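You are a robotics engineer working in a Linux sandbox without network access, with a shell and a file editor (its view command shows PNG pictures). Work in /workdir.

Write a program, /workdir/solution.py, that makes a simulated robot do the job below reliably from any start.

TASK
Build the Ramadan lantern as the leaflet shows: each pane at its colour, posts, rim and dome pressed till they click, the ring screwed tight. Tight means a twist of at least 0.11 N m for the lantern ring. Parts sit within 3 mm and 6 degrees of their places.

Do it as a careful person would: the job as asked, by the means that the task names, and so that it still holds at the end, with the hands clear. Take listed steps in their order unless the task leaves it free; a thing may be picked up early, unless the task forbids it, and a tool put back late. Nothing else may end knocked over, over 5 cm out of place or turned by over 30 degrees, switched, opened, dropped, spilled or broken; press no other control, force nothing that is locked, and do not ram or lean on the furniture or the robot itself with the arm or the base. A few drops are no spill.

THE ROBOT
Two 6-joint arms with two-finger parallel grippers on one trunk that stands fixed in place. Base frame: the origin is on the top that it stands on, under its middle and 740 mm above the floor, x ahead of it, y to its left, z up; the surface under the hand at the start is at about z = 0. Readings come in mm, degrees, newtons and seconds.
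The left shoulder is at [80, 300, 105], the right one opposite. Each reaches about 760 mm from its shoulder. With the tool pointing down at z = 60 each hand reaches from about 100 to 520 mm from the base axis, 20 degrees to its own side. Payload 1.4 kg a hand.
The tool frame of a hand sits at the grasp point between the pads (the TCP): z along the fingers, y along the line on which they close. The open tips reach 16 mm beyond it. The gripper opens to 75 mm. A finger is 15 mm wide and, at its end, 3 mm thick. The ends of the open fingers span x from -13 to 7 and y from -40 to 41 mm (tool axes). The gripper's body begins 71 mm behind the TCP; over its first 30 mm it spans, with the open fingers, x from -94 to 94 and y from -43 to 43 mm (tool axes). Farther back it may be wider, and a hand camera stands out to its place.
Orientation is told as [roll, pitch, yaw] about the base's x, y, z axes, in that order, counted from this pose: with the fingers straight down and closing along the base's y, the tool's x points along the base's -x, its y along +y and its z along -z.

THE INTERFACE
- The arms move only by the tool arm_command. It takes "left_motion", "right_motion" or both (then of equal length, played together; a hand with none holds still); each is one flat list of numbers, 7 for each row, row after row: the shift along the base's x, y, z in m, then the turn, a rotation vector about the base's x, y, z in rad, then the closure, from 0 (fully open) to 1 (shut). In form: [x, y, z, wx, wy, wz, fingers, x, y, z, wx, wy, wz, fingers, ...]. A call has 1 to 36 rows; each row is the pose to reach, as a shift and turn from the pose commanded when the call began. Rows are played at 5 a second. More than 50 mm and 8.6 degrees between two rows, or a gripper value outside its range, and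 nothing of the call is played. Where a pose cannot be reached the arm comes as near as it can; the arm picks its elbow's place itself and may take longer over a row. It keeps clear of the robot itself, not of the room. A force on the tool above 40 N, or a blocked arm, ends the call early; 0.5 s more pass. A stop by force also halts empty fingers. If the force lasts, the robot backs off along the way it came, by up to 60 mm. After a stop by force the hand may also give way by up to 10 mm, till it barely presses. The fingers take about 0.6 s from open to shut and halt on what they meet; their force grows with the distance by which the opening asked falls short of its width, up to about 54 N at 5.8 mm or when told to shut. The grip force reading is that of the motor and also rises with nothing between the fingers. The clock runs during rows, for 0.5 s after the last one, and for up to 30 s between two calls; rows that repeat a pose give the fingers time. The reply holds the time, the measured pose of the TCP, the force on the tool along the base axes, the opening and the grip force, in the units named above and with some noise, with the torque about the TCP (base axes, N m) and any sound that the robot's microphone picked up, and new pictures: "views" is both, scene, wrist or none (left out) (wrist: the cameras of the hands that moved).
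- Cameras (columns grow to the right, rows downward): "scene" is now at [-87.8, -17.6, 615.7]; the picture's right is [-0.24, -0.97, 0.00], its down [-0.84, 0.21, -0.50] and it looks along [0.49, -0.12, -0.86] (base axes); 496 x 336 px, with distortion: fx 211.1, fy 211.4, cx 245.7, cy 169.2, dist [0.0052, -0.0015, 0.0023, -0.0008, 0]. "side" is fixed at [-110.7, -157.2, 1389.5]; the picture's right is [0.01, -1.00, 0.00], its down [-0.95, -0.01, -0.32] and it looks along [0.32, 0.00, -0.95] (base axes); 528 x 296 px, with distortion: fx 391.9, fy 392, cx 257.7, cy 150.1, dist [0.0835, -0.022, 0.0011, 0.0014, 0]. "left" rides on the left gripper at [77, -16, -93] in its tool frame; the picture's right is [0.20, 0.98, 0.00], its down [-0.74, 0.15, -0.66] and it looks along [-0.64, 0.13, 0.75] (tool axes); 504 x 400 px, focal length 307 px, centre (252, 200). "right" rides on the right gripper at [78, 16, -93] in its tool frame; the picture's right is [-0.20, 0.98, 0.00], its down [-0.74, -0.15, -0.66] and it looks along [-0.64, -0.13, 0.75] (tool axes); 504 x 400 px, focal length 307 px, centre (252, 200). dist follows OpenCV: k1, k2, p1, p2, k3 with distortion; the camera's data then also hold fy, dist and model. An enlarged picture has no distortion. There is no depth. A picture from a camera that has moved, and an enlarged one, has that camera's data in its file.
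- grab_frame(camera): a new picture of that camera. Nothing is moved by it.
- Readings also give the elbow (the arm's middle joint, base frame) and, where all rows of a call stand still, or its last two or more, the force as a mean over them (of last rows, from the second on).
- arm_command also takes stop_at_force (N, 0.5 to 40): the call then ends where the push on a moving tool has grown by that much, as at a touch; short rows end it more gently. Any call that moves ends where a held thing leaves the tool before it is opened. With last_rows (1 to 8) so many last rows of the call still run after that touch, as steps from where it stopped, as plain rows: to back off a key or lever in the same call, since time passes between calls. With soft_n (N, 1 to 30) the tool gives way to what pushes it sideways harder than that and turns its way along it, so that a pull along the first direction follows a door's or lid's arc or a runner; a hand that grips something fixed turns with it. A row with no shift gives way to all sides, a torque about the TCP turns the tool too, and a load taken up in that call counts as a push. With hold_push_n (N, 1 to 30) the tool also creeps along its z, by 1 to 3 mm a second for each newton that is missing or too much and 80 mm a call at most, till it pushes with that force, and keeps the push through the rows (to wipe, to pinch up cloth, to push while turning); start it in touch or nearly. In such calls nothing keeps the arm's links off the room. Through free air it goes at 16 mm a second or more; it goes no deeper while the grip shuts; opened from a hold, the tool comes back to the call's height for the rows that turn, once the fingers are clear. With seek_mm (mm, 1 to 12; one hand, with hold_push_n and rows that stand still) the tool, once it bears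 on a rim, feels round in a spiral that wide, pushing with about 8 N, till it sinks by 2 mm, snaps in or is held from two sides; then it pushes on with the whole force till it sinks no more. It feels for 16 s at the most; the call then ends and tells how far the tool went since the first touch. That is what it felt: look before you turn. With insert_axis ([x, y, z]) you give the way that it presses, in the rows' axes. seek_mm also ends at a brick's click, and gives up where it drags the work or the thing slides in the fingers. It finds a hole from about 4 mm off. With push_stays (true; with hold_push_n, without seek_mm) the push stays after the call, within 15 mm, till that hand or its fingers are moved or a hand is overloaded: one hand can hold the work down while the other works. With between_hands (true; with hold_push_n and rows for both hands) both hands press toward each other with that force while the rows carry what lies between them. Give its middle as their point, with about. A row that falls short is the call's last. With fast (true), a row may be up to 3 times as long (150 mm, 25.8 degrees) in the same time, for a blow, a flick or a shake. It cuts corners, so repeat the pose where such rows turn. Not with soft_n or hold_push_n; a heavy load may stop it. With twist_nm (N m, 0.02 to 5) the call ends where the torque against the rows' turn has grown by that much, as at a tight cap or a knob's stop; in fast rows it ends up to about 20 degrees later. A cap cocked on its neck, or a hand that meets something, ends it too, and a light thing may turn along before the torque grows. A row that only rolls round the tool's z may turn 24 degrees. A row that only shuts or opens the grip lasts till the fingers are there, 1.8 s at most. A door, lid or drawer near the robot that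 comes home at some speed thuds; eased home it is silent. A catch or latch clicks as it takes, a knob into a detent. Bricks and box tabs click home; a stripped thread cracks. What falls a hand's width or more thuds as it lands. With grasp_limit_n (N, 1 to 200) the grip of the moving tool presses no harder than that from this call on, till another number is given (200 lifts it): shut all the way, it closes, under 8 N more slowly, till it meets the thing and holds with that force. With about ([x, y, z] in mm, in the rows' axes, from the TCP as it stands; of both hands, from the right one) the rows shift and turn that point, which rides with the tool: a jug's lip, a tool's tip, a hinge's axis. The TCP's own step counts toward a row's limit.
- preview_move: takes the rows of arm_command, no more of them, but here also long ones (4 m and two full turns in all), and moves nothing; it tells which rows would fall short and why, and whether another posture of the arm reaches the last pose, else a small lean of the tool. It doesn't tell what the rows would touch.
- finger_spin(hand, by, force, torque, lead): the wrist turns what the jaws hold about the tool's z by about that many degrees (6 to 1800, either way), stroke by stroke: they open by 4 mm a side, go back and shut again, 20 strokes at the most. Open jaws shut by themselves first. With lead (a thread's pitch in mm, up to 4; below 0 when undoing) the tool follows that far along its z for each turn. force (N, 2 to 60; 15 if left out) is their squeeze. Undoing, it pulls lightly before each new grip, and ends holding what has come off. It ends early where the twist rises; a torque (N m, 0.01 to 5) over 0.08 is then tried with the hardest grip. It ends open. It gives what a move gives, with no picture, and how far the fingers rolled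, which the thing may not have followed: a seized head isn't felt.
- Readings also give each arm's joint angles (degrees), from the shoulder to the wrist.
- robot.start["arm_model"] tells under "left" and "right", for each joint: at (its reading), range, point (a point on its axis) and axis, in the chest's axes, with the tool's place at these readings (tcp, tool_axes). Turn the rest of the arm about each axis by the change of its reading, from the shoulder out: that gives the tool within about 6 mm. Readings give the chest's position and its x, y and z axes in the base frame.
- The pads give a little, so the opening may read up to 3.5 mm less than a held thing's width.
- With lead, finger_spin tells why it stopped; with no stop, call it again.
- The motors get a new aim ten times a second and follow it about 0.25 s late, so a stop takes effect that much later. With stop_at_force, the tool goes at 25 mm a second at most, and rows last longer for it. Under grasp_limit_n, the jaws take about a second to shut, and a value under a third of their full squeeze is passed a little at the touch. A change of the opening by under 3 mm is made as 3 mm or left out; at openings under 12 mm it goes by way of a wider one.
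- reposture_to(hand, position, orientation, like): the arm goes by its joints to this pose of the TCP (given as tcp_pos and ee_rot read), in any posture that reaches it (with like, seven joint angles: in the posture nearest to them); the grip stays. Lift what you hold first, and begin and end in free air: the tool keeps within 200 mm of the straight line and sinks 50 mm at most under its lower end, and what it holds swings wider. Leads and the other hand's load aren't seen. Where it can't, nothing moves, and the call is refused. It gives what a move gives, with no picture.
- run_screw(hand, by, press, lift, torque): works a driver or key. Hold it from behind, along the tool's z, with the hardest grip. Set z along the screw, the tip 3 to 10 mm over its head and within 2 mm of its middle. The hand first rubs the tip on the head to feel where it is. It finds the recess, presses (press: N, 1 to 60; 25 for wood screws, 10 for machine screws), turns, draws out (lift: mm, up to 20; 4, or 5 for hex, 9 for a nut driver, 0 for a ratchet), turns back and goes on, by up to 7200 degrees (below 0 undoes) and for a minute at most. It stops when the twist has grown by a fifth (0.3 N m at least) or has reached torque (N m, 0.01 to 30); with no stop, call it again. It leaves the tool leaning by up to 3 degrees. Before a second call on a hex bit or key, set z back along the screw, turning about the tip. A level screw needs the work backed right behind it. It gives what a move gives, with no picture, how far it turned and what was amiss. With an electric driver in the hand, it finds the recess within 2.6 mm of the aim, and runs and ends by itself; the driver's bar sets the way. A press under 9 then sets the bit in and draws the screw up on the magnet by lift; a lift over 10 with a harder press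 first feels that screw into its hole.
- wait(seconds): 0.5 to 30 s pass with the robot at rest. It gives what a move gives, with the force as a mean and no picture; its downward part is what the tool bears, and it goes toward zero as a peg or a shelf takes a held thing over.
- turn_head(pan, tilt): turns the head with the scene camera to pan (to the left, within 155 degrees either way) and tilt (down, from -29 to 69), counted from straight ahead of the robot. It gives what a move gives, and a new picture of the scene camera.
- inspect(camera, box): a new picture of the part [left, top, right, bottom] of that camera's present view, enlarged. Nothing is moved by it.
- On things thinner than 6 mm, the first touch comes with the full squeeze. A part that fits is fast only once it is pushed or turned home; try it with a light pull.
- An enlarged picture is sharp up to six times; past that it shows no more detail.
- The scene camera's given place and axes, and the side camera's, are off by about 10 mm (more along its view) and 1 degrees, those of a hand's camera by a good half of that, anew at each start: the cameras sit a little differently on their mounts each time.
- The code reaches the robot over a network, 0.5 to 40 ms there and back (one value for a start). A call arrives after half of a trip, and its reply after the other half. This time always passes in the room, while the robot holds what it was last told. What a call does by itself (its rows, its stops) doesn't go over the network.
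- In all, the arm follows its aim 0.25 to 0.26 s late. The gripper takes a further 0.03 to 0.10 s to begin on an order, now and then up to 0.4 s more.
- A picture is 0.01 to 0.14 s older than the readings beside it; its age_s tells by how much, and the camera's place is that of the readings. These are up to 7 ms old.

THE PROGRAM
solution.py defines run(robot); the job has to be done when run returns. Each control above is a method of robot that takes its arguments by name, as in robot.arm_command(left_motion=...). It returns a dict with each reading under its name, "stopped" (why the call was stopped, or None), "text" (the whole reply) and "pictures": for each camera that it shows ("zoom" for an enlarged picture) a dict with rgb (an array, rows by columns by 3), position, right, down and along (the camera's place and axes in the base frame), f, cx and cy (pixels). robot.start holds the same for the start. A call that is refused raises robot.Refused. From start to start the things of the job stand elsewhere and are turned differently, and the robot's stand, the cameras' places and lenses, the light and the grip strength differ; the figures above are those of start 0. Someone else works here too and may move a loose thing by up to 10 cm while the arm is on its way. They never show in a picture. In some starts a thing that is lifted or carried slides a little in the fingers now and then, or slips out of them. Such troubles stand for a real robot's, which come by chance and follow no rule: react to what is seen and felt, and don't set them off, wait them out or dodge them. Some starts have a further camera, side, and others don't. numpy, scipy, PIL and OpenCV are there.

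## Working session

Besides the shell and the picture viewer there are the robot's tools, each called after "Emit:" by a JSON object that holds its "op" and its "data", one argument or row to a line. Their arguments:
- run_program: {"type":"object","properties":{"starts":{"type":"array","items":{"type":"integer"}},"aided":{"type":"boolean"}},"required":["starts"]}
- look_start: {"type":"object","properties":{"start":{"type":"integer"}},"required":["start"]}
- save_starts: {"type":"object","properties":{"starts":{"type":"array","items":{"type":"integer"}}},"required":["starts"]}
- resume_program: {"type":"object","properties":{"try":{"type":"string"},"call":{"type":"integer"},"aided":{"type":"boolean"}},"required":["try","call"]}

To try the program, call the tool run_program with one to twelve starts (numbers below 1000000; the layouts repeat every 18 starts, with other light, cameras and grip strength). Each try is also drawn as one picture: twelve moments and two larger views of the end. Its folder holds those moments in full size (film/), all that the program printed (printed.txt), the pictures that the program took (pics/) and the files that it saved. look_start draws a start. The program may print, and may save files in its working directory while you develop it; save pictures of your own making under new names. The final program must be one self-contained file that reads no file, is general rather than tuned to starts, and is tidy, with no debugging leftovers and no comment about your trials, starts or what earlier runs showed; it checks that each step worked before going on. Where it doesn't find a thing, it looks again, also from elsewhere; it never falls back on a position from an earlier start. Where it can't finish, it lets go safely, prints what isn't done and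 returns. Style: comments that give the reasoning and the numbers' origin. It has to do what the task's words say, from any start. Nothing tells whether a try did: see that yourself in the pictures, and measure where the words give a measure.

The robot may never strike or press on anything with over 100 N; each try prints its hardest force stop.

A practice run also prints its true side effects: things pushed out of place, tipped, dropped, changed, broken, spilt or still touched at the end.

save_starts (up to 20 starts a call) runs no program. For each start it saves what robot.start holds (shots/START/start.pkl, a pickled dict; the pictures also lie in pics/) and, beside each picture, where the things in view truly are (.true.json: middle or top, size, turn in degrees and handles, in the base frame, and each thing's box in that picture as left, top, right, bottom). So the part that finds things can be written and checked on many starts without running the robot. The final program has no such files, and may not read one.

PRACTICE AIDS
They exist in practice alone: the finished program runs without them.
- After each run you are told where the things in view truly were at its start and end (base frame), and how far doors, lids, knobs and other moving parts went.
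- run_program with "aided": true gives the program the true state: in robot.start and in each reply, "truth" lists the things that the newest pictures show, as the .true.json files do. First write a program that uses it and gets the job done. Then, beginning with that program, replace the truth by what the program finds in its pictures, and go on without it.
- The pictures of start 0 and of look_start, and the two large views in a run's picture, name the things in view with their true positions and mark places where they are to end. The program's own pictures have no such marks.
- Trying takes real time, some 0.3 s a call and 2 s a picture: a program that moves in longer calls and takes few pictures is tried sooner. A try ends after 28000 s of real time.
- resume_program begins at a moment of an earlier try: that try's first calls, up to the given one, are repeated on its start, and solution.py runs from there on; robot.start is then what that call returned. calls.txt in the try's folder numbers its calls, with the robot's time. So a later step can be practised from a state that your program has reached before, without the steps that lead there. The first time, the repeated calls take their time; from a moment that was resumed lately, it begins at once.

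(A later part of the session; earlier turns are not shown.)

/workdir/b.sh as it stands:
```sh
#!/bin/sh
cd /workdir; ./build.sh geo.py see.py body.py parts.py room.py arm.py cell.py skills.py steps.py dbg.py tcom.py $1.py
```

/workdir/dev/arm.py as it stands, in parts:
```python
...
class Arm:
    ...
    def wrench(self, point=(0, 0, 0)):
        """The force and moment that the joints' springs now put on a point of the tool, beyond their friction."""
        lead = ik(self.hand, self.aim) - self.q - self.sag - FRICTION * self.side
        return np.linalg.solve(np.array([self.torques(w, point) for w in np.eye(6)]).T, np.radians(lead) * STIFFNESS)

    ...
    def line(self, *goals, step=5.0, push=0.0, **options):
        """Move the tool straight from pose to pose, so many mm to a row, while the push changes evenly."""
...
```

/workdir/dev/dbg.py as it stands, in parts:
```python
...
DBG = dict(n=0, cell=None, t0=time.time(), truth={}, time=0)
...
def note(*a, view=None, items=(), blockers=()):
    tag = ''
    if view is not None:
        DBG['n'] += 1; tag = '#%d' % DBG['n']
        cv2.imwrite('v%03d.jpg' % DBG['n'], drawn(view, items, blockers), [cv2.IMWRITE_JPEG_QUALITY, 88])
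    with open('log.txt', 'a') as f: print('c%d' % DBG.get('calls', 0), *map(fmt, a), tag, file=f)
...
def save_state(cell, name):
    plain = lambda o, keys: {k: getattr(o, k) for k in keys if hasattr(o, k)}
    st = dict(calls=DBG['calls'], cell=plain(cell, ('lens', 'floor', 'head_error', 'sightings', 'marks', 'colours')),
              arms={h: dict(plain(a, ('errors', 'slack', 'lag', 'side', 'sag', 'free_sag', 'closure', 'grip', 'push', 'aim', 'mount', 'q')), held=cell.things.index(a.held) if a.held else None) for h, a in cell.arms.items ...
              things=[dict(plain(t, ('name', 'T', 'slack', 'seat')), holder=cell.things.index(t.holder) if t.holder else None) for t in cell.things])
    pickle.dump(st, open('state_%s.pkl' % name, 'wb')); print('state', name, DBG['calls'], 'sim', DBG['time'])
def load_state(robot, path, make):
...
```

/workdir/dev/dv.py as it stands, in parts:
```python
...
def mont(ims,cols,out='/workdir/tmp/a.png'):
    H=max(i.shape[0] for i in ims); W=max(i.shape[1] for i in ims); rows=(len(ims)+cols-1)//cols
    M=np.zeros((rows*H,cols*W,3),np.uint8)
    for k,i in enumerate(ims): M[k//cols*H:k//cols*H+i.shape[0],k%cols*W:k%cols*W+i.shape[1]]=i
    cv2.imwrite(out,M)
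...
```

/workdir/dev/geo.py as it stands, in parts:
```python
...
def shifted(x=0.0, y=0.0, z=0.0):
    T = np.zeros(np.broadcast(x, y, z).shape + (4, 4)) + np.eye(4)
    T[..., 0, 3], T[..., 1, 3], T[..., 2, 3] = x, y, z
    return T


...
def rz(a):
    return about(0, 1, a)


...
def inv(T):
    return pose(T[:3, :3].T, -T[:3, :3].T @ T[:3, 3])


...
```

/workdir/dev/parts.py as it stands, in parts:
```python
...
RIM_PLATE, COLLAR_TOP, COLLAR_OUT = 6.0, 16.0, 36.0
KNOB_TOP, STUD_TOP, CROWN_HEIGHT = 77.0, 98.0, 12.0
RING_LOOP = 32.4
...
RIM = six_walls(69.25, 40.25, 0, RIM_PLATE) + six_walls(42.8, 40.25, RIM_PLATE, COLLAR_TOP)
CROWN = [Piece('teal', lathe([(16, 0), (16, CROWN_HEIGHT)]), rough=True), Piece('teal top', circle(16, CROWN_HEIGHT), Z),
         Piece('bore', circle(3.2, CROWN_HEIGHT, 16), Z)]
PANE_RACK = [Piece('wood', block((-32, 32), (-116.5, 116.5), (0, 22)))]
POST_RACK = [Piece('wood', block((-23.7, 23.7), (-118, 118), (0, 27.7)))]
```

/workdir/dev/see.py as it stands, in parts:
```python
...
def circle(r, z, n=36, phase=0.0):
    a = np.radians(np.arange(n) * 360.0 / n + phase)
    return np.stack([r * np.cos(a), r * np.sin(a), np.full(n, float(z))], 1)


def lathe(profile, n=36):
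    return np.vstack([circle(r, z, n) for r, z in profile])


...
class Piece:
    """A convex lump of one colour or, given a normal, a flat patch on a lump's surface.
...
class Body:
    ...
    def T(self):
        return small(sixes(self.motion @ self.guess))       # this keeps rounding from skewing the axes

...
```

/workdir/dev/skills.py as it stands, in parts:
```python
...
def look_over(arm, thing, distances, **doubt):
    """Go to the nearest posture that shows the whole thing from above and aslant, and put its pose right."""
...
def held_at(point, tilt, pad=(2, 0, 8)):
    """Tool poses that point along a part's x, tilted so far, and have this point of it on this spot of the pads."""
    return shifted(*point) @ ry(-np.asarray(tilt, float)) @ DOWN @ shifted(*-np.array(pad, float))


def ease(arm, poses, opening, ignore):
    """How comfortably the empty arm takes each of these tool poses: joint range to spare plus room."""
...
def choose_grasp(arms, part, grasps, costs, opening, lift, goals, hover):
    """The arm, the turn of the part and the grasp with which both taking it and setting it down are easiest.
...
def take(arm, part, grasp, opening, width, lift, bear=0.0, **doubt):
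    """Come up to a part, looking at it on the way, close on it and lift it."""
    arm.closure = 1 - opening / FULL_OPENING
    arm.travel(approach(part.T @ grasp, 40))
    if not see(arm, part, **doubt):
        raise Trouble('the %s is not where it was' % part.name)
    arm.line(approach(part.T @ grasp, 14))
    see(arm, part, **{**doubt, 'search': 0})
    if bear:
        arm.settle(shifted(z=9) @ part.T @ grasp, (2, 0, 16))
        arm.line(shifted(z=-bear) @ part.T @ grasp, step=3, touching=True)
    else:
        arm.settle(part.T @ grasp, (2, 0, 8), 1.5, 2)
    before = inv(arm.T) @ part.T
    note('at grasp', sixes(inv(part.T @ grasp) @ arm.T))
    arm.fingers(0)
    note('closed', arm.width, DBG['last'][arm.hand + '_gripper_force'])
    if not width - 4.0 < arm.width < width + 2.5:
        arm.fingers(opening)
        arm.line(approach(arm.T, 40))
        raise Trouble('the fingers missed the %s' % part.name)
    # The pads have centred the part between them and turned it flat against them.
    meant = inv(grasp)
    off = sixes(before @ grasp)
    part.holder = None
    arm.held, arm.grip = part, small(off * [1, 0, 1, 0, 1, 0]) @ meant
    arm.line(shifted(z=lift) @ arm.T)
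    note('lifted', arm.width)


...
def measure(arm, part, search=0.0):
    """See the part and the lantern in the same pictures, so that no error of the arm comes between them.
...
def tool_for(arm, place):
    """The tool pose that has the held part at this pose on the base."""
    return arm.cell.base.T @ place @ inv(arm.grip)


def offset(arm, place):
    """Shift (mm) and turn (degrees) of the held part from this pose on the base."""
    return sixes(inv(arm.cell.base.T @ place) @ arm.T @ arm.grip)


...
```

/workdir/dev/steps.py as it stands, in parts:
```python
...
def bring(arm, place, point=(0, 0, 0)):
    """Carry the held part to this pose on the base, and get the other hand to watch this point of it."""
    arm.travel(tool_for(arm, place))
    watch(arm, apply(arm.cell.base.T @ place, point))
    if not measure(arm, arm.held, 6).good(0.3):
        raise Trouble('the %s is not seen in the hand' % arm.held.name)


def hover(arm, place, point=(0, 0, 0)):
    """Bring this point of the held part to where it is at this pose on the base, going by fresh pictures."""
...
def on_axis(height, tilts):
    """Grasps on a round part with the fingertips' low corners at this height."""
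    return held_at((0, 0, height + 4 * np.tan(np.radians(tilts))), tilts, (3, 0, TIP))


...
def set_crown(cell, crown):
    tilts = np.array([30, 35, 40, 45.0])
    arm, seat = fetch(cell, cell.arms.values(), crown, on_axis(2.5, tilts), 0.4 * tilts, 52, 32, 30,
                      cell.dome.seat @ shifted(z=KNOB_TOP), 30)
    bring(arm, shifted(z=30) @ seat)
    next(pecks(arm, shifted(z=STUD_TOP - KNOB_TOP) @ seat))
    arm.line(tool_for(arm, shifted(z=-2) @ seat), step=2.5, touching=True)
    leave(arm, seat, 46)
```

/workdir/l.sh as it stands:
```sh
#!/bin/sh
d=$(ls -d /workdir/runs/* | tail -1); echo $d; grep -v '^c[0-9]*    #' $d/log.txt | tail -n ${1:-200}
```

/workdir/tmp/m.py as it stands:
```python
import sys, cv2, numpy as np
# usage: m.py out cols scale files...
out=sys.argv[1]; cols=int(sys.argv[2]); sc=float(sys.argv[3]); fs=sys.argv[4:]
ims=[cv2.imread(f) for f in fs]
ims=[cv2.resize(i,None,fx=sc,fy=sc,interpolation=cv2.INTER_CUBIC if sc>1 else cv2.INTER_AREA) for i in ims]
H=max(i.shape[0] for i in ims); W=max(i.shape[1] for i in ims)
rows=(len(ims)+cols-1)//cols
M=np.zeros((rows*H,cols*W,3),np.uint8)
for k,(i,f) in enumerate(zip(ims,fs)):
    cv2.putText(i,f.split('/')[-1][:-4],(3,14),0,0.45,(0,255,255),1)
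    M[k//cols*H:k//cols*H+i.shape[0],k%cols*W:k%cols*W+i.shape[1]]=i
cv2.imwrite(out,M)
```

View /workdir/tmp/a.png

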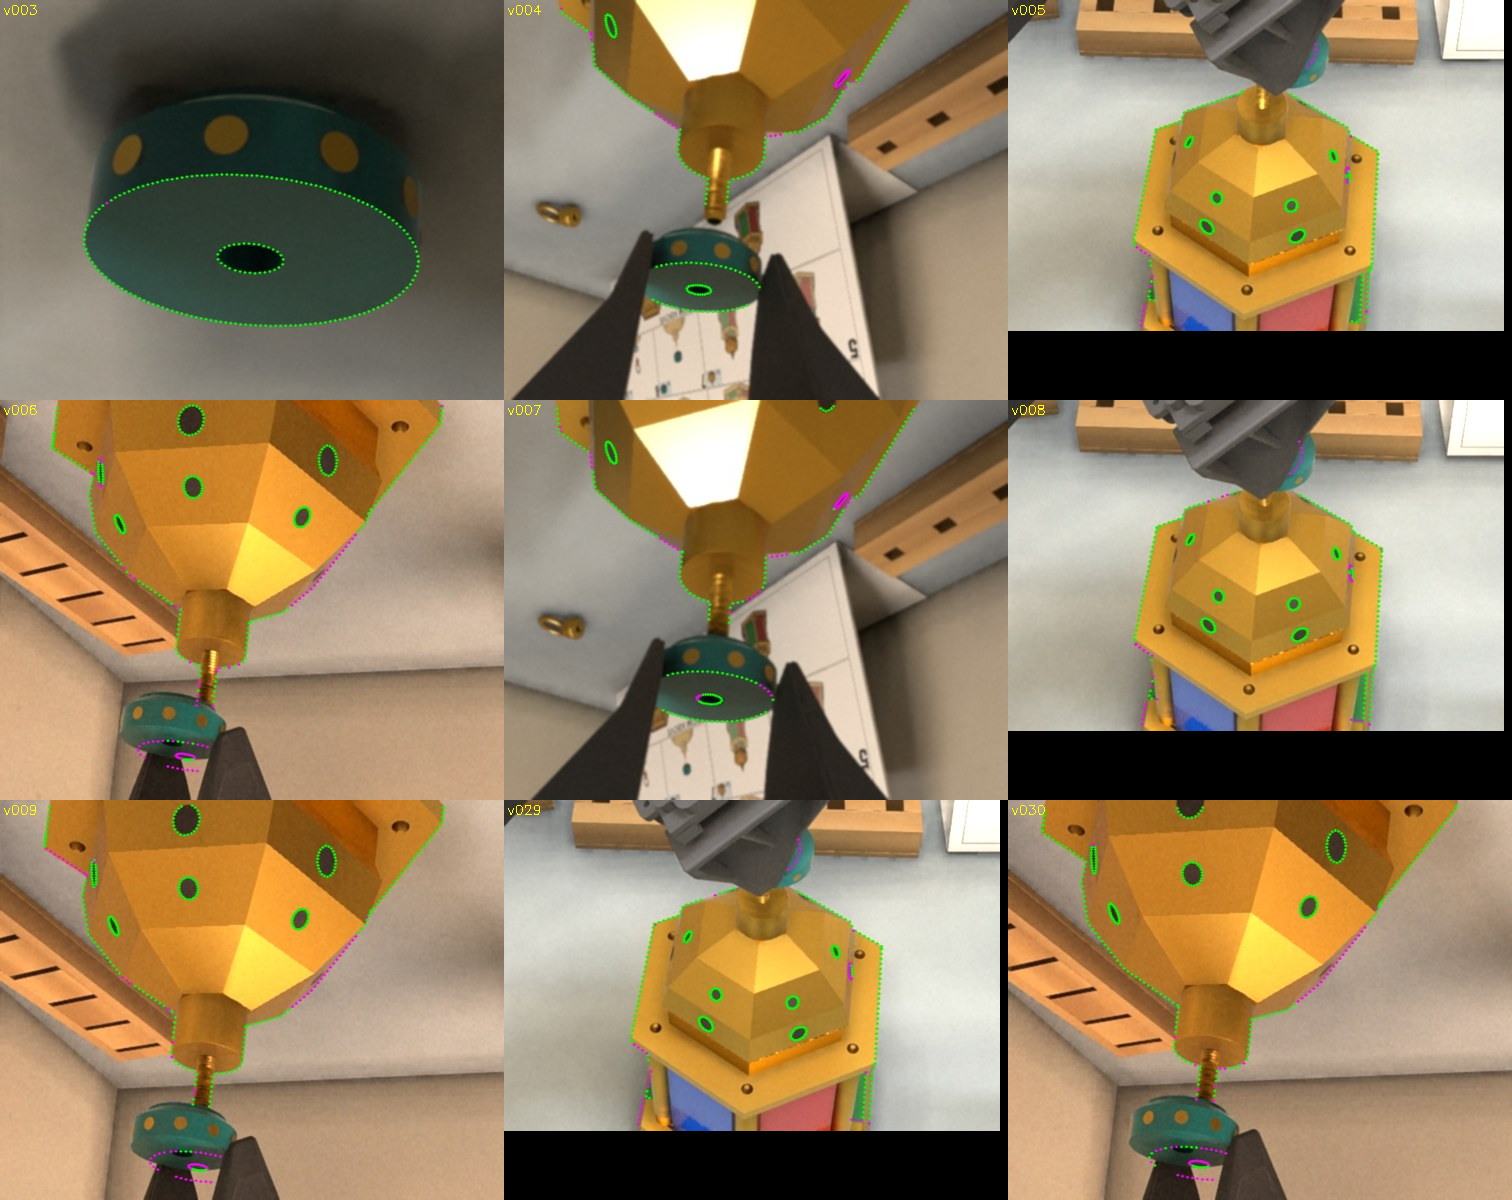

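```bash
cd /workdir; cat > tmp/c3.py <<'EOF'
exec(open('/workdir/dev/dv.py').read())
fs=sorted(glob.glob('runs/031_start12/pics/*zoom*.png'))[-30:]
f0=sorted(glob.glob('runs/030_start12/pics/*zoom*.png'))[-79:]
def crop(f,x,y,w,h,s,g=1.6):
    im=cv2.imread(f)[y:y+h,x:x+w]; return np.clip(cv2.resize(im,None,fx=s,fy=s,interpolation=cv2.INTER_CUBIC)*g,0,255).astype(np.uint8)
mont([crop(fs[5],100,230,160,160,4),crop(fs[8],110,240,160,160,4),crop(f0[51],310,240,160,160,4),crop(fs[2],70,60,360,290,1.75,2.5)],2)
EOF
python3 tmp/c3.py
```

```text
(no output)
```

View /workdir/tmp/a.png

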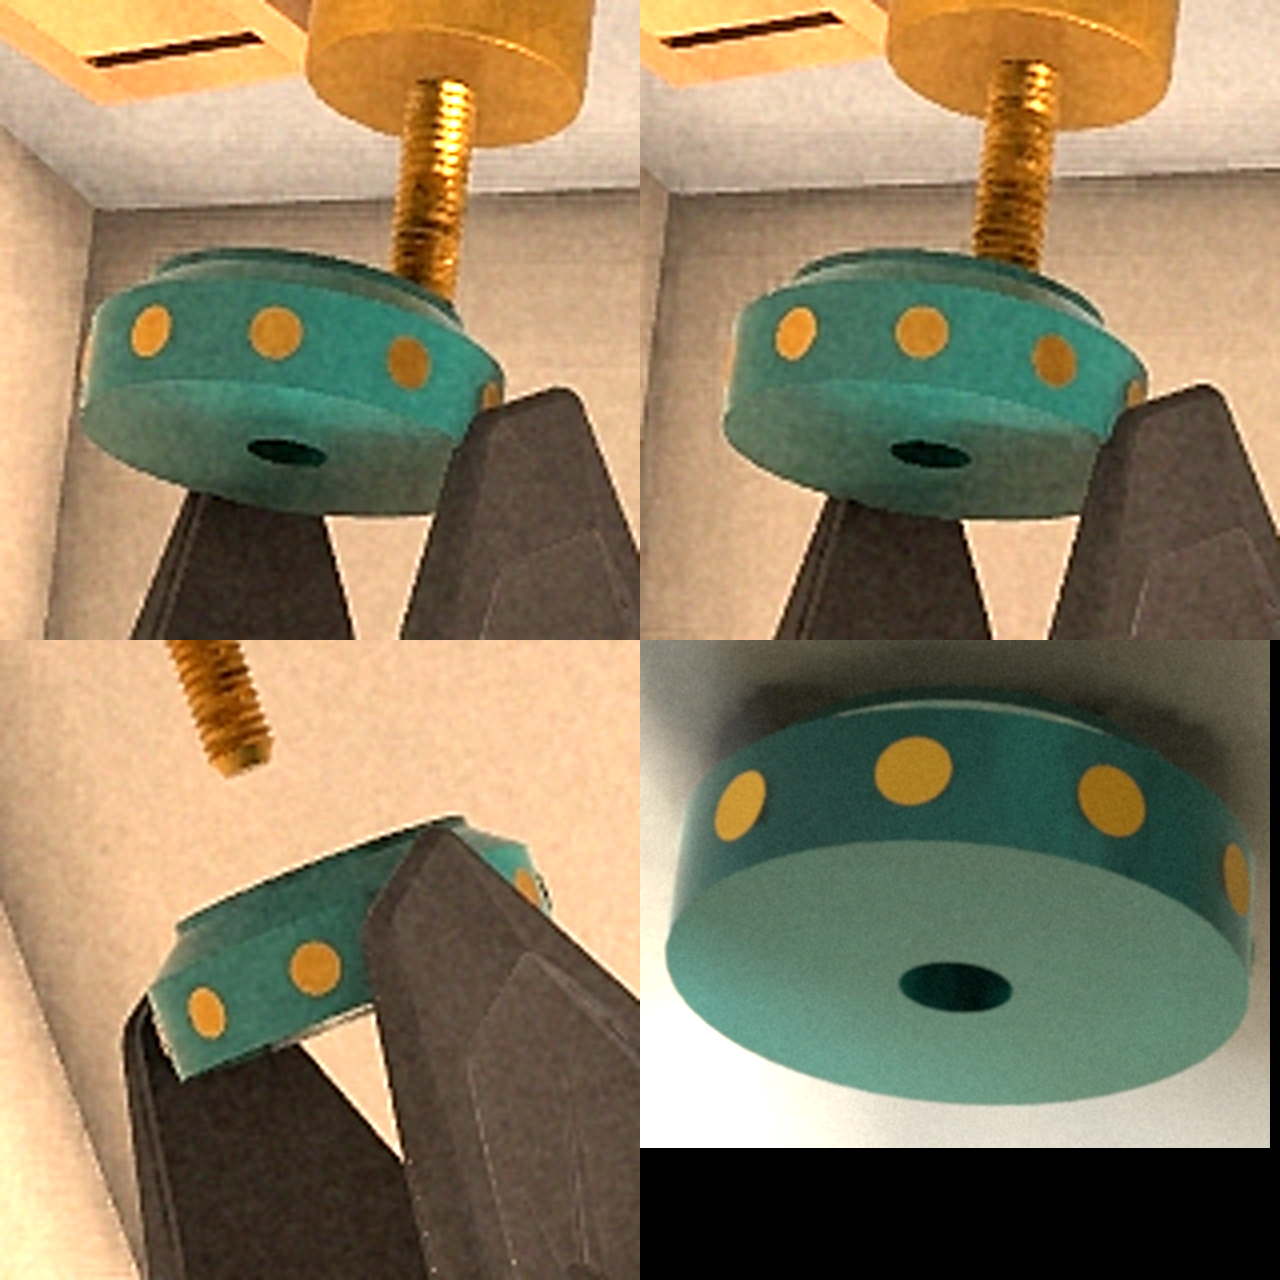

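```bash
cd /workdir; python3 - <<'EOF'
s=open('dev/parts.py').read()
i=s.index("CROWN = ["); j=s.index("PANE_RACK =")
s=s[:i]+"""CROWN = [Piece('teal', lathe([(12.7, 0), (17, 4.5), (17, CROWN_HEIGHT)]), rough=True),
         Piece('teal top', circle(17, CROWN_HEIGHT), Z), Piece('bore', circle(3.4, CROWN_HEIGHT, 16), Z)]
"""+s[j:]
open('dev/parts.py','w').write(s)
s=open('dev/steps.py').read()
s=s.replace("on_axis(2.5, tilts), 0.4 * tilts, 52, 32, 30","on_axis(2.5, tilts), 0.4 * tilts, 54, 34, 30")
open('dev/steps.py','w').write(s)
EOF
./b.sh t16
```

```text
(no output)
```

Emit:
{"op": "resume_program", "data": {
  "try": "030_start12",
  "call": 671,
  "aided": true
}}

```text
start 12: the program ran to its end; ended at 1199 s after 32 calls; force stops 0; side effects: none; picture: runs/032_start12/film.png
truly, at the start (base frame, mm): lantern base middle [335.0, -110.0, 19.0], turned -87.0 degrees; lantern candle middle [337.0, 400.0, 29.0], turned -149.0 degrees; red pane middle [461.0, 346.0, 56.0], turned 10.0 degrees; green pane middle [475.0, 268.0, 56.0], turned 10.0 degrees; blue pane middle [488.0, 189.0, 56.0], turned 10.0 degrees; red pane middle [468.0, 307.0, 56.0], turned 10.0 degrees; green pane middle [481.0, 228.0, 56.0], turned 10.0 degrees; blue pane middle [495.0, 149.0, 56.0], turned 10.0 degrees; lantern crown middle [174.0, -211.0, 6.0], turned -109.0 degrees; lantern post middle [452.0, 92.0, 54.0], turned -92.0 degrees; lantern post middle [451.0, 52.0, 54.0], turned -92.0 degrees; lantern post middle [449.0, 12.0, 54.0], turned -92.0 degrees; lantern post middle [448.0, -28.0, 54.0], turned -92.0 degrees; lantern post middle [447.0, -68.0, 54.0], turned -92.0 degrees; lantern post middle [445.0, -108.0, 54.0], turned -92.0 degrees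; lantern rim middle [295.0, 138.0, 8.0], turned 111.0 degrees
truly, at the end (base frame, mm): lantern base middle [232.0, -12.0, 19.0], turned -67.0 degrees; red pane middle [187.0, -31.0, 67.0], turned -67.0 degrees; blue pane middle [193.0, 17.0, 67.0], turned -127.0 degrees; green pane middle [237.0, 36.0, 67.0], turned -7.0 degrees; lantern crown middle [231.0, -12.0, 208.0], turned -89.0 degrees; lantern post middle [265.0, 32.0, 79.0], turned -83.0 degrees; lantern post middle [210.0, 39.0, 79.0], turned -98.0 degrees; lantern post middle [176.0, -5.0, 79.0], turned -8.0 degrees; lantern post middle [198.0, -57.0, 79.0], turned -97.0 degrees; lantern rim middle [232.0, -12.0, 128.0], turned 173.0 degrees; lantern dome middle [232.0, -12.0, 175.0], turned 53.0 degrees; lantern ring middle [291.0, -425.0, 8.0], turned -38.0 degrees; lantern leaflet middle [484.0, -355.0, 147.0], turned -90.0 degrees; post rack middle [449.0, -8.0, 14.0], turned -92.0 degrees; pane rack middle [477.0, 250.0, 11.0], turned -80.0 degrees
state crown 701 sim 1194.2
real 118 sim 1200 calls 703 arm 105 pics 9
```

```bash
cd /workdir; ./l.sh 90 | grep -v '  far \|inf \.\.\.\.\.\.\.\.\.\.\.\.\.\.\.\.\.\.\.\.\.\.\.\.\.\.\.\.\.\.\.\.\.\.\.\.';  d=$(ls -d runs/* | tail -1); python3 tmp/m.py tmp/a.png 3 1 $d/v00[7-9].jpg $(ls $d/v*.jpg | tail -3)
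```

```text
/workdir/runs/032_start12
c673 see crown [ 172.32 -207.97 1.6 -0.07 -0.03 -109.9 ] [-2.32 -2.58 1.6 -0.07 -0.03 -0.9 ] 1.00 131 #1
c673 grasp crown 32.63 left [ -5.4 0. 20.17 180. 30. 180. ] 
c676 see crown [ 179.7 -209.64 4.91 -0.09 -0.39 -78.94] [ 2.94 6.97 3.31 -0.02 -0.4 0.96] 1.00 129 #2
c678 see crown [ 178.96 -210.07 5.02 -0.1 -0.47 -80.4 ] [ 0.28 -0.81 0.11 -0.02 -0.08 -1.46] 1.00 207 #3
c680 at grasp [2.53 0.28 1.53 0.17 0.4 0.16] 
c681 closed 30.40 51.00 
c682 lifted 30.40 
c683 watch 41 145 [ 0.29 0.94 -0.16] 1.22 1.00 
c687 lantern [ 0.03 0.54 -1.13] [-0.01 -0.59 0.39] 0.78 137 
c687 held [-1.69 0.39 0.49] [-0.15 0.34 0.05] 0.76 99 rel [ 2.17 -0.74 234.05 -0.03 0.95 -0.27] 
c691 lantern [ 0.32 -0.26 0. ] [ 0. -0.07 -0.34] 0.74 138 
c691 held [ 0.89 0.15 -0.43] [-0.12 0.03 0.04] 0.79 99 rel [ 0.2 0.34 225.31 0.1 0.52 0.4 ] 
c693 hover 2.12 [-0.13 -0.68 -0.36 -0.29 0.04 0.02] 
c694 peck [0. 0.] 1.20 [ 0.84 0.61 -1.32 0.13 -0.52 0.1 ] [0.9, -2.2, 1.1] 
c695 rub 1.60 2.90 [ 0.98 -0.12 -2.95 0.27 -0.48 -0.19] [0.8, -1.1, 0.7] 
c701 lantern [-1.39 0.38 -0.38] [-0.04 0.29 0.2 ] 0.69 96 
c701 held [ 0.55 -0.03 0.06] [-0.15 0.45 0.08] 0.79 111 rel [ -0.46 -0.41 203.35 0.21 0.16 -0.2 ] 
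c701 LEFT crown [-0.46 -0.41 -0.05 0.21 0.16 -0.2 ] 
c703 see ring [ 299.68 -404.44 15.18 -101.83 -0.06 141.28] [ 1.52 -1.54 -1.79 0.17 0.72 0.09] 0.93 274 #13
c703 left -70.00 -inf ....#............................... 
c703 left -65.00 -inf ...+#............................... 
c703 left -60.00 -inf ...+#+.............................. 
c703 left 60.00 -inf ......................#############. 
c703 left 65.00 -inf ......................#############. 
c703 left 70.00 -inf ......................######..#####. 
c703 left 75.00 -inf ......................#####....####. 
c703 left 80.00 -inf ......................#####....###.. 
c703 left 85.00 -inf ......................#####....##+.. 
c703 left 90.00 -inf ......................+####....##... 
c703 right -90.00 23.63 .................................... 
c703 right -85.00 23.42 .................................... 
c703 right -80.00 23.23 .................................... 
c703 right -75.00 23.06 .................................... 
c703 right -70.00 22.92 ...........................#+....... 
c703 right -65.00 22.80 ...........................#+....... 
c703 right -60.00 22.71 ..........................+#+....... 
c703 right 60.00 -inf ##########........................## 
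c703 right 65.00 -inf ##########........................## 
c703 right 70.00 18.61 ##########........................## 
c703 right 75.00 21.26 ##########........................## 
c703 right 80.00 21.74 ##########........................## 
c703 right 85.00 22.26 ##########........................+# 
c703 right 90.00 22.81 ##########.........................# 
```

View /workdir/tmp/a.png

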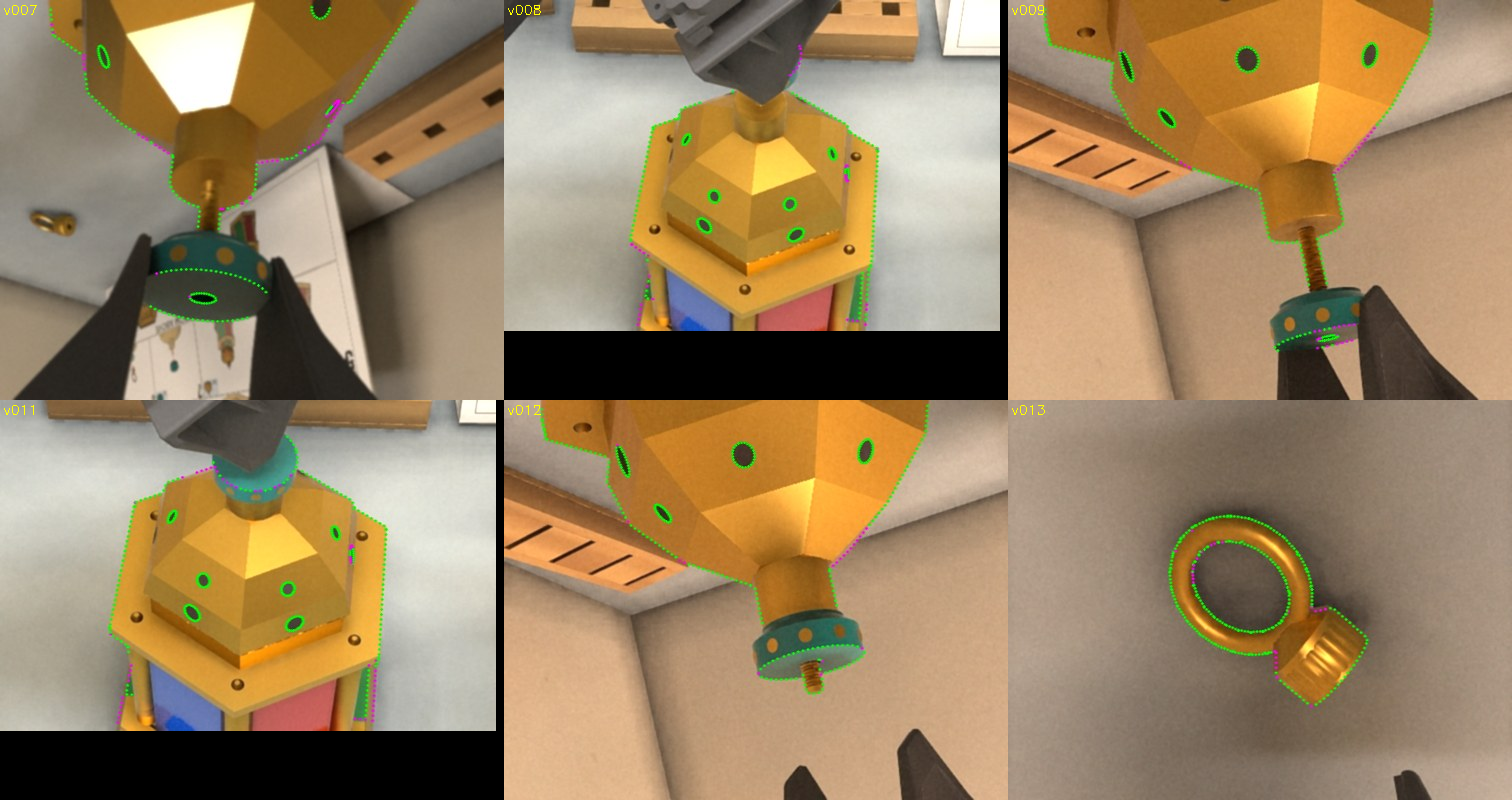

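```bash
cd /workdir; python3 - <<'EOF'
s=open('dev/parts.py').read()
s=s.replace("KNOB_TOP, STUD_TOP, CROWN_HEIGHT = 77.0, 98.0, 12.0","KNOB_TOP, STUD_TOP, CROWN_HEIGHT = 76.5, 98.0, 12.0")
open('dev/parts.py','w').write(s)
s=open('dev/skills.py').read()
s=s.replace("if not width - 4.0 < arm.width","if not max(width - 5.0, 1.0) < arm.width")
open('dev/skills.py','w').write(s)
EOF
cat > dev/t17.py <<'EOF'
def main(robot):
    cell=load_state(robot,'/workdir/runs/032_start12/state_crown.pkl',make)
    ring=cell.ring; arm=cell.right
    look_over(arm,ring,(200,280),search=20)
    tilts=np.arange(70,91,5.0)
    grasps=rz(90)@held_at((0,0,6),tilts,(2.5,0,12.5))
    seat=cell.crown.seat@shifted(z=CROWN_HEIGHT); seats=seat@rz(np.arange(0,360,10))
    arm,ring.T,grasp=choose_grasp([arm],ring,grasps,0.2*tilts,36,30,cell.base.T@seats,15)
    take(arm,ring,grasp,36,22.4,30)
    ok=ease(arm,cell.base.T@shifted(z=9)@seats@inv(arm.grip),22,[ring])>10
    k=max(range(36),key=lambda k:np.cumprod(ok[k-np.arange(36)]).sum()); n=np.cumprod(ok[k-np.arange(36)]).sum()
    note('range',k,n); seat=seats[k]
    bring(arm,shifted(z=20)@seat)
    entry=shifted(z=9.5)@seat
    hover(arm,shifted(z=3)@entry)
    save_state(cell,'hover')
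    def rep(*t): L=DBG['last']; note(*t,offset(arm,seat),'F',np.array(L['right_contact_force']),np.array(L['right_ft_torque']),'W',arm.wrench(arm.grip[:3,3]),arm.width)
    arm.line(tool_for(arm,shifted(z=-5)@entry),step=2,touching=True); rep('down')
    measure(arm,ring); rep('seen')
    for radius in (1.6,):
        trip=np.vstack([circle(radius,-5,8),(radius,0,-5),(0,0,-5)])
        arm.line(*[tool_for(arm,shifted(*p)@entry) for p in trip],step=2,touching=True); rep('rub')
    z=offset(arm,seat)[2]
    for a in range(20,10*n-9,20):
        arm.line(*[tool_for(arm,shifted(z=z-3)@seat@rz(-b)) for b in (a-10,a)],step=6,touching=True); rep('turn',a)
    measure(arm,ring); rep('seen')
    save_state(cell,'turned')
    arm.line(shifted(z=4)@arm.T,step=2,touching=True); rep('pull')
    measure(arm,ring); rep('seen')
EOF
./b.sh t17
```

```text
(no output)
```

Emit:
{"op": "resume_program", "data": {
  "try": "032_start12",
  "call": 701,
  "aided": true
}}

```text
start 12: the program ran to its end; ended at 1254 s after 33 calls; force stops 0; side effects: fl ring is still touched; picture: runs/033_start12/film.png
truly, at the start (base frame, mm): lantern base middle [335.0, -110.0, 19.0], turned -87.0 degrees; lantern candle middle [337.0, 400.0, 29.0], turned -149.0 degrees; red pane middle [461.0, 346.0, 56.0], turned 10.0 degrees; green pane middle [475.0, 268.0, 56.0], turned 10.0 degrees; blue pane middle [488.0, 189.0, 56.0], turned 10.0 degrees; red pane middle [468.0, 307.0, 56.0], turned 10.0 degrees; green pane middle [481.0, 228.0, 56.0], turned 10.0 degrees; blue pane middle [495.0, 149.0, 56.0], turned 10.0 degrees; lantern crown middle [174.0, -211.0, 6.0], turned -109.0 degrees; lantern post middle [452.0, 92.0, 54.0], turned -92.0 degrees; lantern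 post middle [451.0, 52.0, 54.0], turned -92.0 degrees; lantern post middle [449.0, 12.0, 54.0], turned -92.0 degrees; lantern post middle [448.0, -28.0, 54.0], turned -92.0 degrees; lantern post middle [447.0, -68.0, 54.0], turned -92.0 degrees; lantern post middle [445.0, -108.0, 54.0], turned -92.0 degrees; lantern rim middle [295.0, 138.0, 8.0], turned 111.0 degrees
truly, at the end (base frame, mm): lantern base middle [232.0, -12.0, 19.0], turned -67.0 degrees; red pane middle [187.0, -31.0, 67.0], turned -67.0 degrees; blue pane middle [193.0, 17.0, 67.0], turned -127.0 degrees; green pane middle [237.0, 36.0, 67.0], turned -7.0 degrees; lantern crown middle [231.0, -12.0, 208.0], turned -89.0 degrees; lantern post middle [265.0, 32.0, 79.0], turned -83.0 degrees; lantern post middle [210.0, 39.0, 79.0], turned -98.0 degrees; lantern post middle [176.0, -5.0, 79.0], turned -8.0 degrees; lantern rim middle [232.0, -12.0, 128.0], turned 173.0 degrees; lantern dome middle [232.0, -12.0, 175.0], turned 53.0 degrees; lantern ring middle [228.0, -5.0, 253.0], turned 103.0 degrees; post rack middle [449.0, -8.0, 14.0], turned -92.0 degrees; pane rack middle [477.0, 250.0, 11.0], turned -80.0 degrees
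state hover 720 sim 1235.0
state turned 731 sim 1252.3
real 269 sim 1254 calls 734 arm 143 pics 10
```

```bash
cd /workdir; ./l.sh 90 | grep -v '  far ';  d=$(ls -d runs/* | tail -1); python3 tmp/m.py tmp/a.png 3 1 $d/v00[3-6].jpg $(ls $d/v*.jpg | tail -5)
```

```text
/workdir/runs/033_start12
c703 see ring [ 299.9 -404.6 15.23 -101.86 -0.11 141.26] [ 1.25 -1.59 -1.8 0.14 0.74 0.05] 0.92 275 #1
c703 grasp ring 19.90 right [ -0. -11.43 11.65 -180.  75. -90. ] 
c706 see ring [ 302.2 -402.72 15.92 -102.38 -0.14 141.69] [-0.62 -0.08 -2.99 -0.52 -0.41 -0.13] 0.96 252 #2
c708 see ring [ 303.31 -403.7 15.23 -102.59 -0.03 141.88] [-1.48 0.66 0.23 -0.21 -0.21 0.07] 0.97 284 #3
c709 at grasp [-0.43 0.16 0.73 0.14 0.23 0.03] 
c710 closed 20.90 51.60 
c711 lifted 20.90 
c711 range 9 12 
c714 watch 0 129 [ 0.64 -0.02 -0.77] 1.85 0.83 
c716 lantern [1.61 1.49 0.85] [ 0.4 0.04 -0.85] 0.85 88 
c716 held [-2.21 0.23 3.5 ] [-0.07 -0.11 0.01] 0.59 152 rel [ -1.92 -1.94 233.49 -0.38 0.79 90.44] 
c719 lantern [-0.46 0.46 -1.06] [ 0.1 -0.07 -0.29] 0.88 99 
c719 held [1.06 0.23 0.53] [-0.02 0.24 -0.13] 0.56 145 rel [ -0.21 0.87 228.63 -0.17 0.39 90.32] 
c720 hover 1.16 [-0.02 -0.35 0.29 -0.02 -0.24 0.15] 
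c721 down [ 0.04 0.21 8.67 0.41 -1.06 0.15] F [ 1.1 -0.4 1.8] [-0.05 0. 0. ] W [ 1.88 0.52 -0.41 -0.26 0.23 0.6 ] 20.90 
c723 lantern [-1.03 0.59 -0.01] [0.16 0.15 0.05] 0.95 124 
c723 held [0.78 0.18 0.04] [-0.03 -0.16 -0.09] 0.53 131 rel [ 0.16 -0.26 223.34 0.42 -0.99 90.2 ] 
c723 seen [-0.26 -0.16 7.94 0.42 -0.99 0.2 ] F [ 1.1 -0.4 1.8] [-0.05 0. 0. ] W [ 2.82 0.27 -0.46 -0.21 0.35 0.72] 20.90 
c724 rub [ 0.6 0.49 8.21 0.65 -1.31 -0.16] F [ 1.1 -0.2 1.3] [-0.03 0.02 0.02] W [14.21 -6.72 6.52 -2.78 0.93 5.42] 20.90 
c725 turn 20 [ -1.5 1.35 9.09 0.76 -0.56 -19.59] F [1.5 0. 1.8] [-0.04 0.03 -0.01] W [ 3.68 0.95 2.2 -1.24 0.3 0.83] 20.90 
c726 turn 40 [ -3.38 1.54 9.71 1.3 -0.19 -39.54] F [1.8 0.2 1.5] [-0.03 0.05 0.03] W [ 5.7 4.73 4.38 -1.85 0.87 0.66] 20.90 
c727 turn 60 [ -1.38 3.14 11.4 2.11 -0.01 -59.3 ] F [ 0.2 -2.3 -1.5] [ 0.02 -0.02 0.02] W [ 2.42 5.08 4.7 -1.72 1.03 -0.33] 20.90 
c728 turn 80 [ -0.18 3.75 11.03 2.94 0.95 -79.63] F [ 0.3 -1.2 -0.9] [ 0. 0. -0.01] W [ 0.7 6.32 5.91 -1.94 1.78 -1.14] 20.90 
c729 turn 100 [ 0.7 3.55 10.2 3.46 1.7 -99.73] F [ 1.7 -0.7 -0.7] [0.02 0. 0.03] W [-8.34 11.35 8.7 -2.79 3.57 -4.63] 20.90 
c731 lantern [ 1.35 -3.79 2.52] [-0.56 0.06 0.18] 0.99 146 
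c731 held [-1.06 0.18 -0.58] [-0.01 -0.4 -0.15] 0.54 57 rel [ -5.24 2.09 224.34 1.79 3.18 -9.85] 
c731 seen [ 2.09 5.24 8.94 4.09 0.78 -99.86] F [ 1.7 -0.7 -0.7] [0.02 0. 0.03] W [-6.49 11.09 8.03 -2.66 3.45 -4.36] 20.90 
c732 pull [ 1.95 7.36 11.25 5.39 1.63 -100.05] F [-0.5 -0.7 -2.2] [-0.02 0.01 -0.03] W [-0.58 2.74 4.1 -0.9 1.22 -0.92] 20.90 
c734 lantern [-0.23 -1.03 -0.33] [-0.35 0.16 0.05] 0.98 142 
c734 held [-0.66 0.29 -0.29] [-0.03 -0.44 -0.2 ] 0.54 59 rel [ -7.89 1.51 228.02 2.78 4.31 -9.98] 
c734 seen [ 1.51 7.89 12.62 5.79 0.73 -100.01] F [-0.5 -0.7 -2.2] [-0.02 0.01 -0.03] W [ 1.77 2.33 3.33 -0.73 1.02 -0.49] 20.90 
```

View /workdir/tmp/a.png

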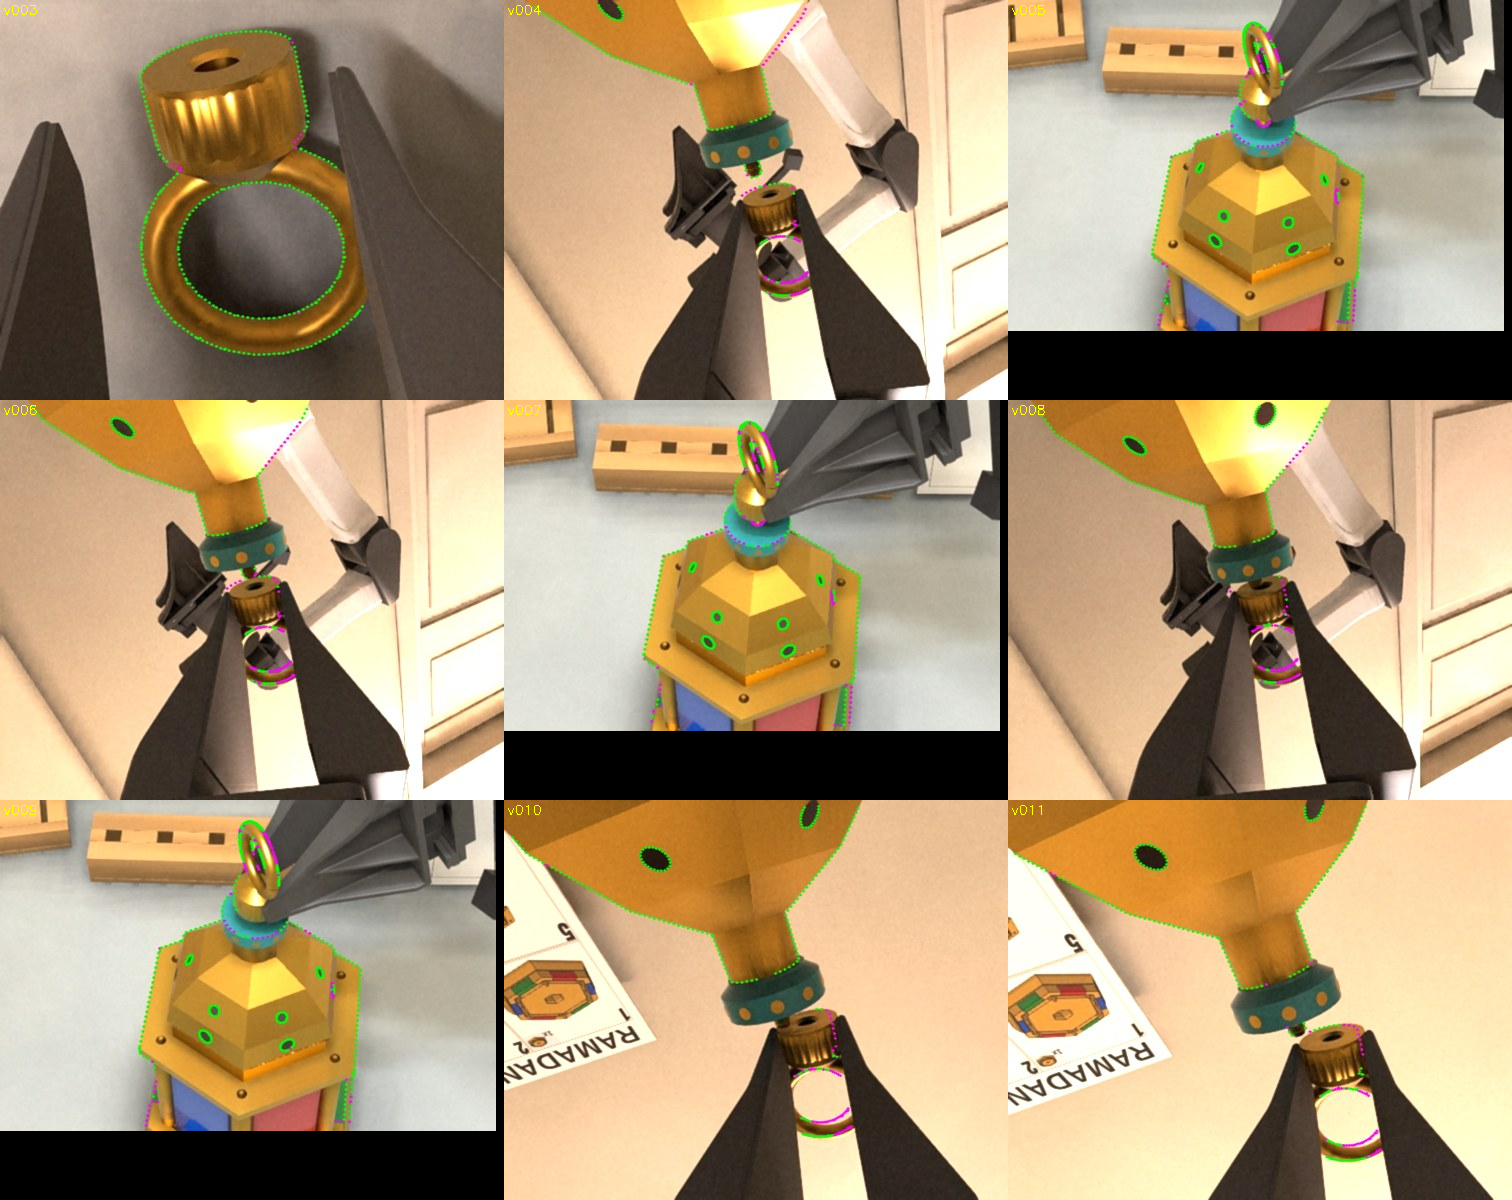

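```bash
cd /workdir; cat > tmp/c3.py <<'EOF'
exec(open('/workdir/dev/dv.py').read())
d='runs/033_start12/'
def crop(f,x,y,w,h,s,g=1.0):
    im=cv2.imread(f)[y:y+h,x:x+w]; return np.clip(cv2.resize(im,None,fx=s,fy=s,interpolation=cv2.INTER_CUBIC)*g,0,255).astype(np.uint8)
mont([crop(d+'v006.jpg',180,110,160,190,4),crop(d+'v008.jpg',180,110,160,190,4),crop(d+'v009.jpg',200,10,120,150,5)],3)
EOF
python3 tmp/c3.py
```

```text
(no output)
```

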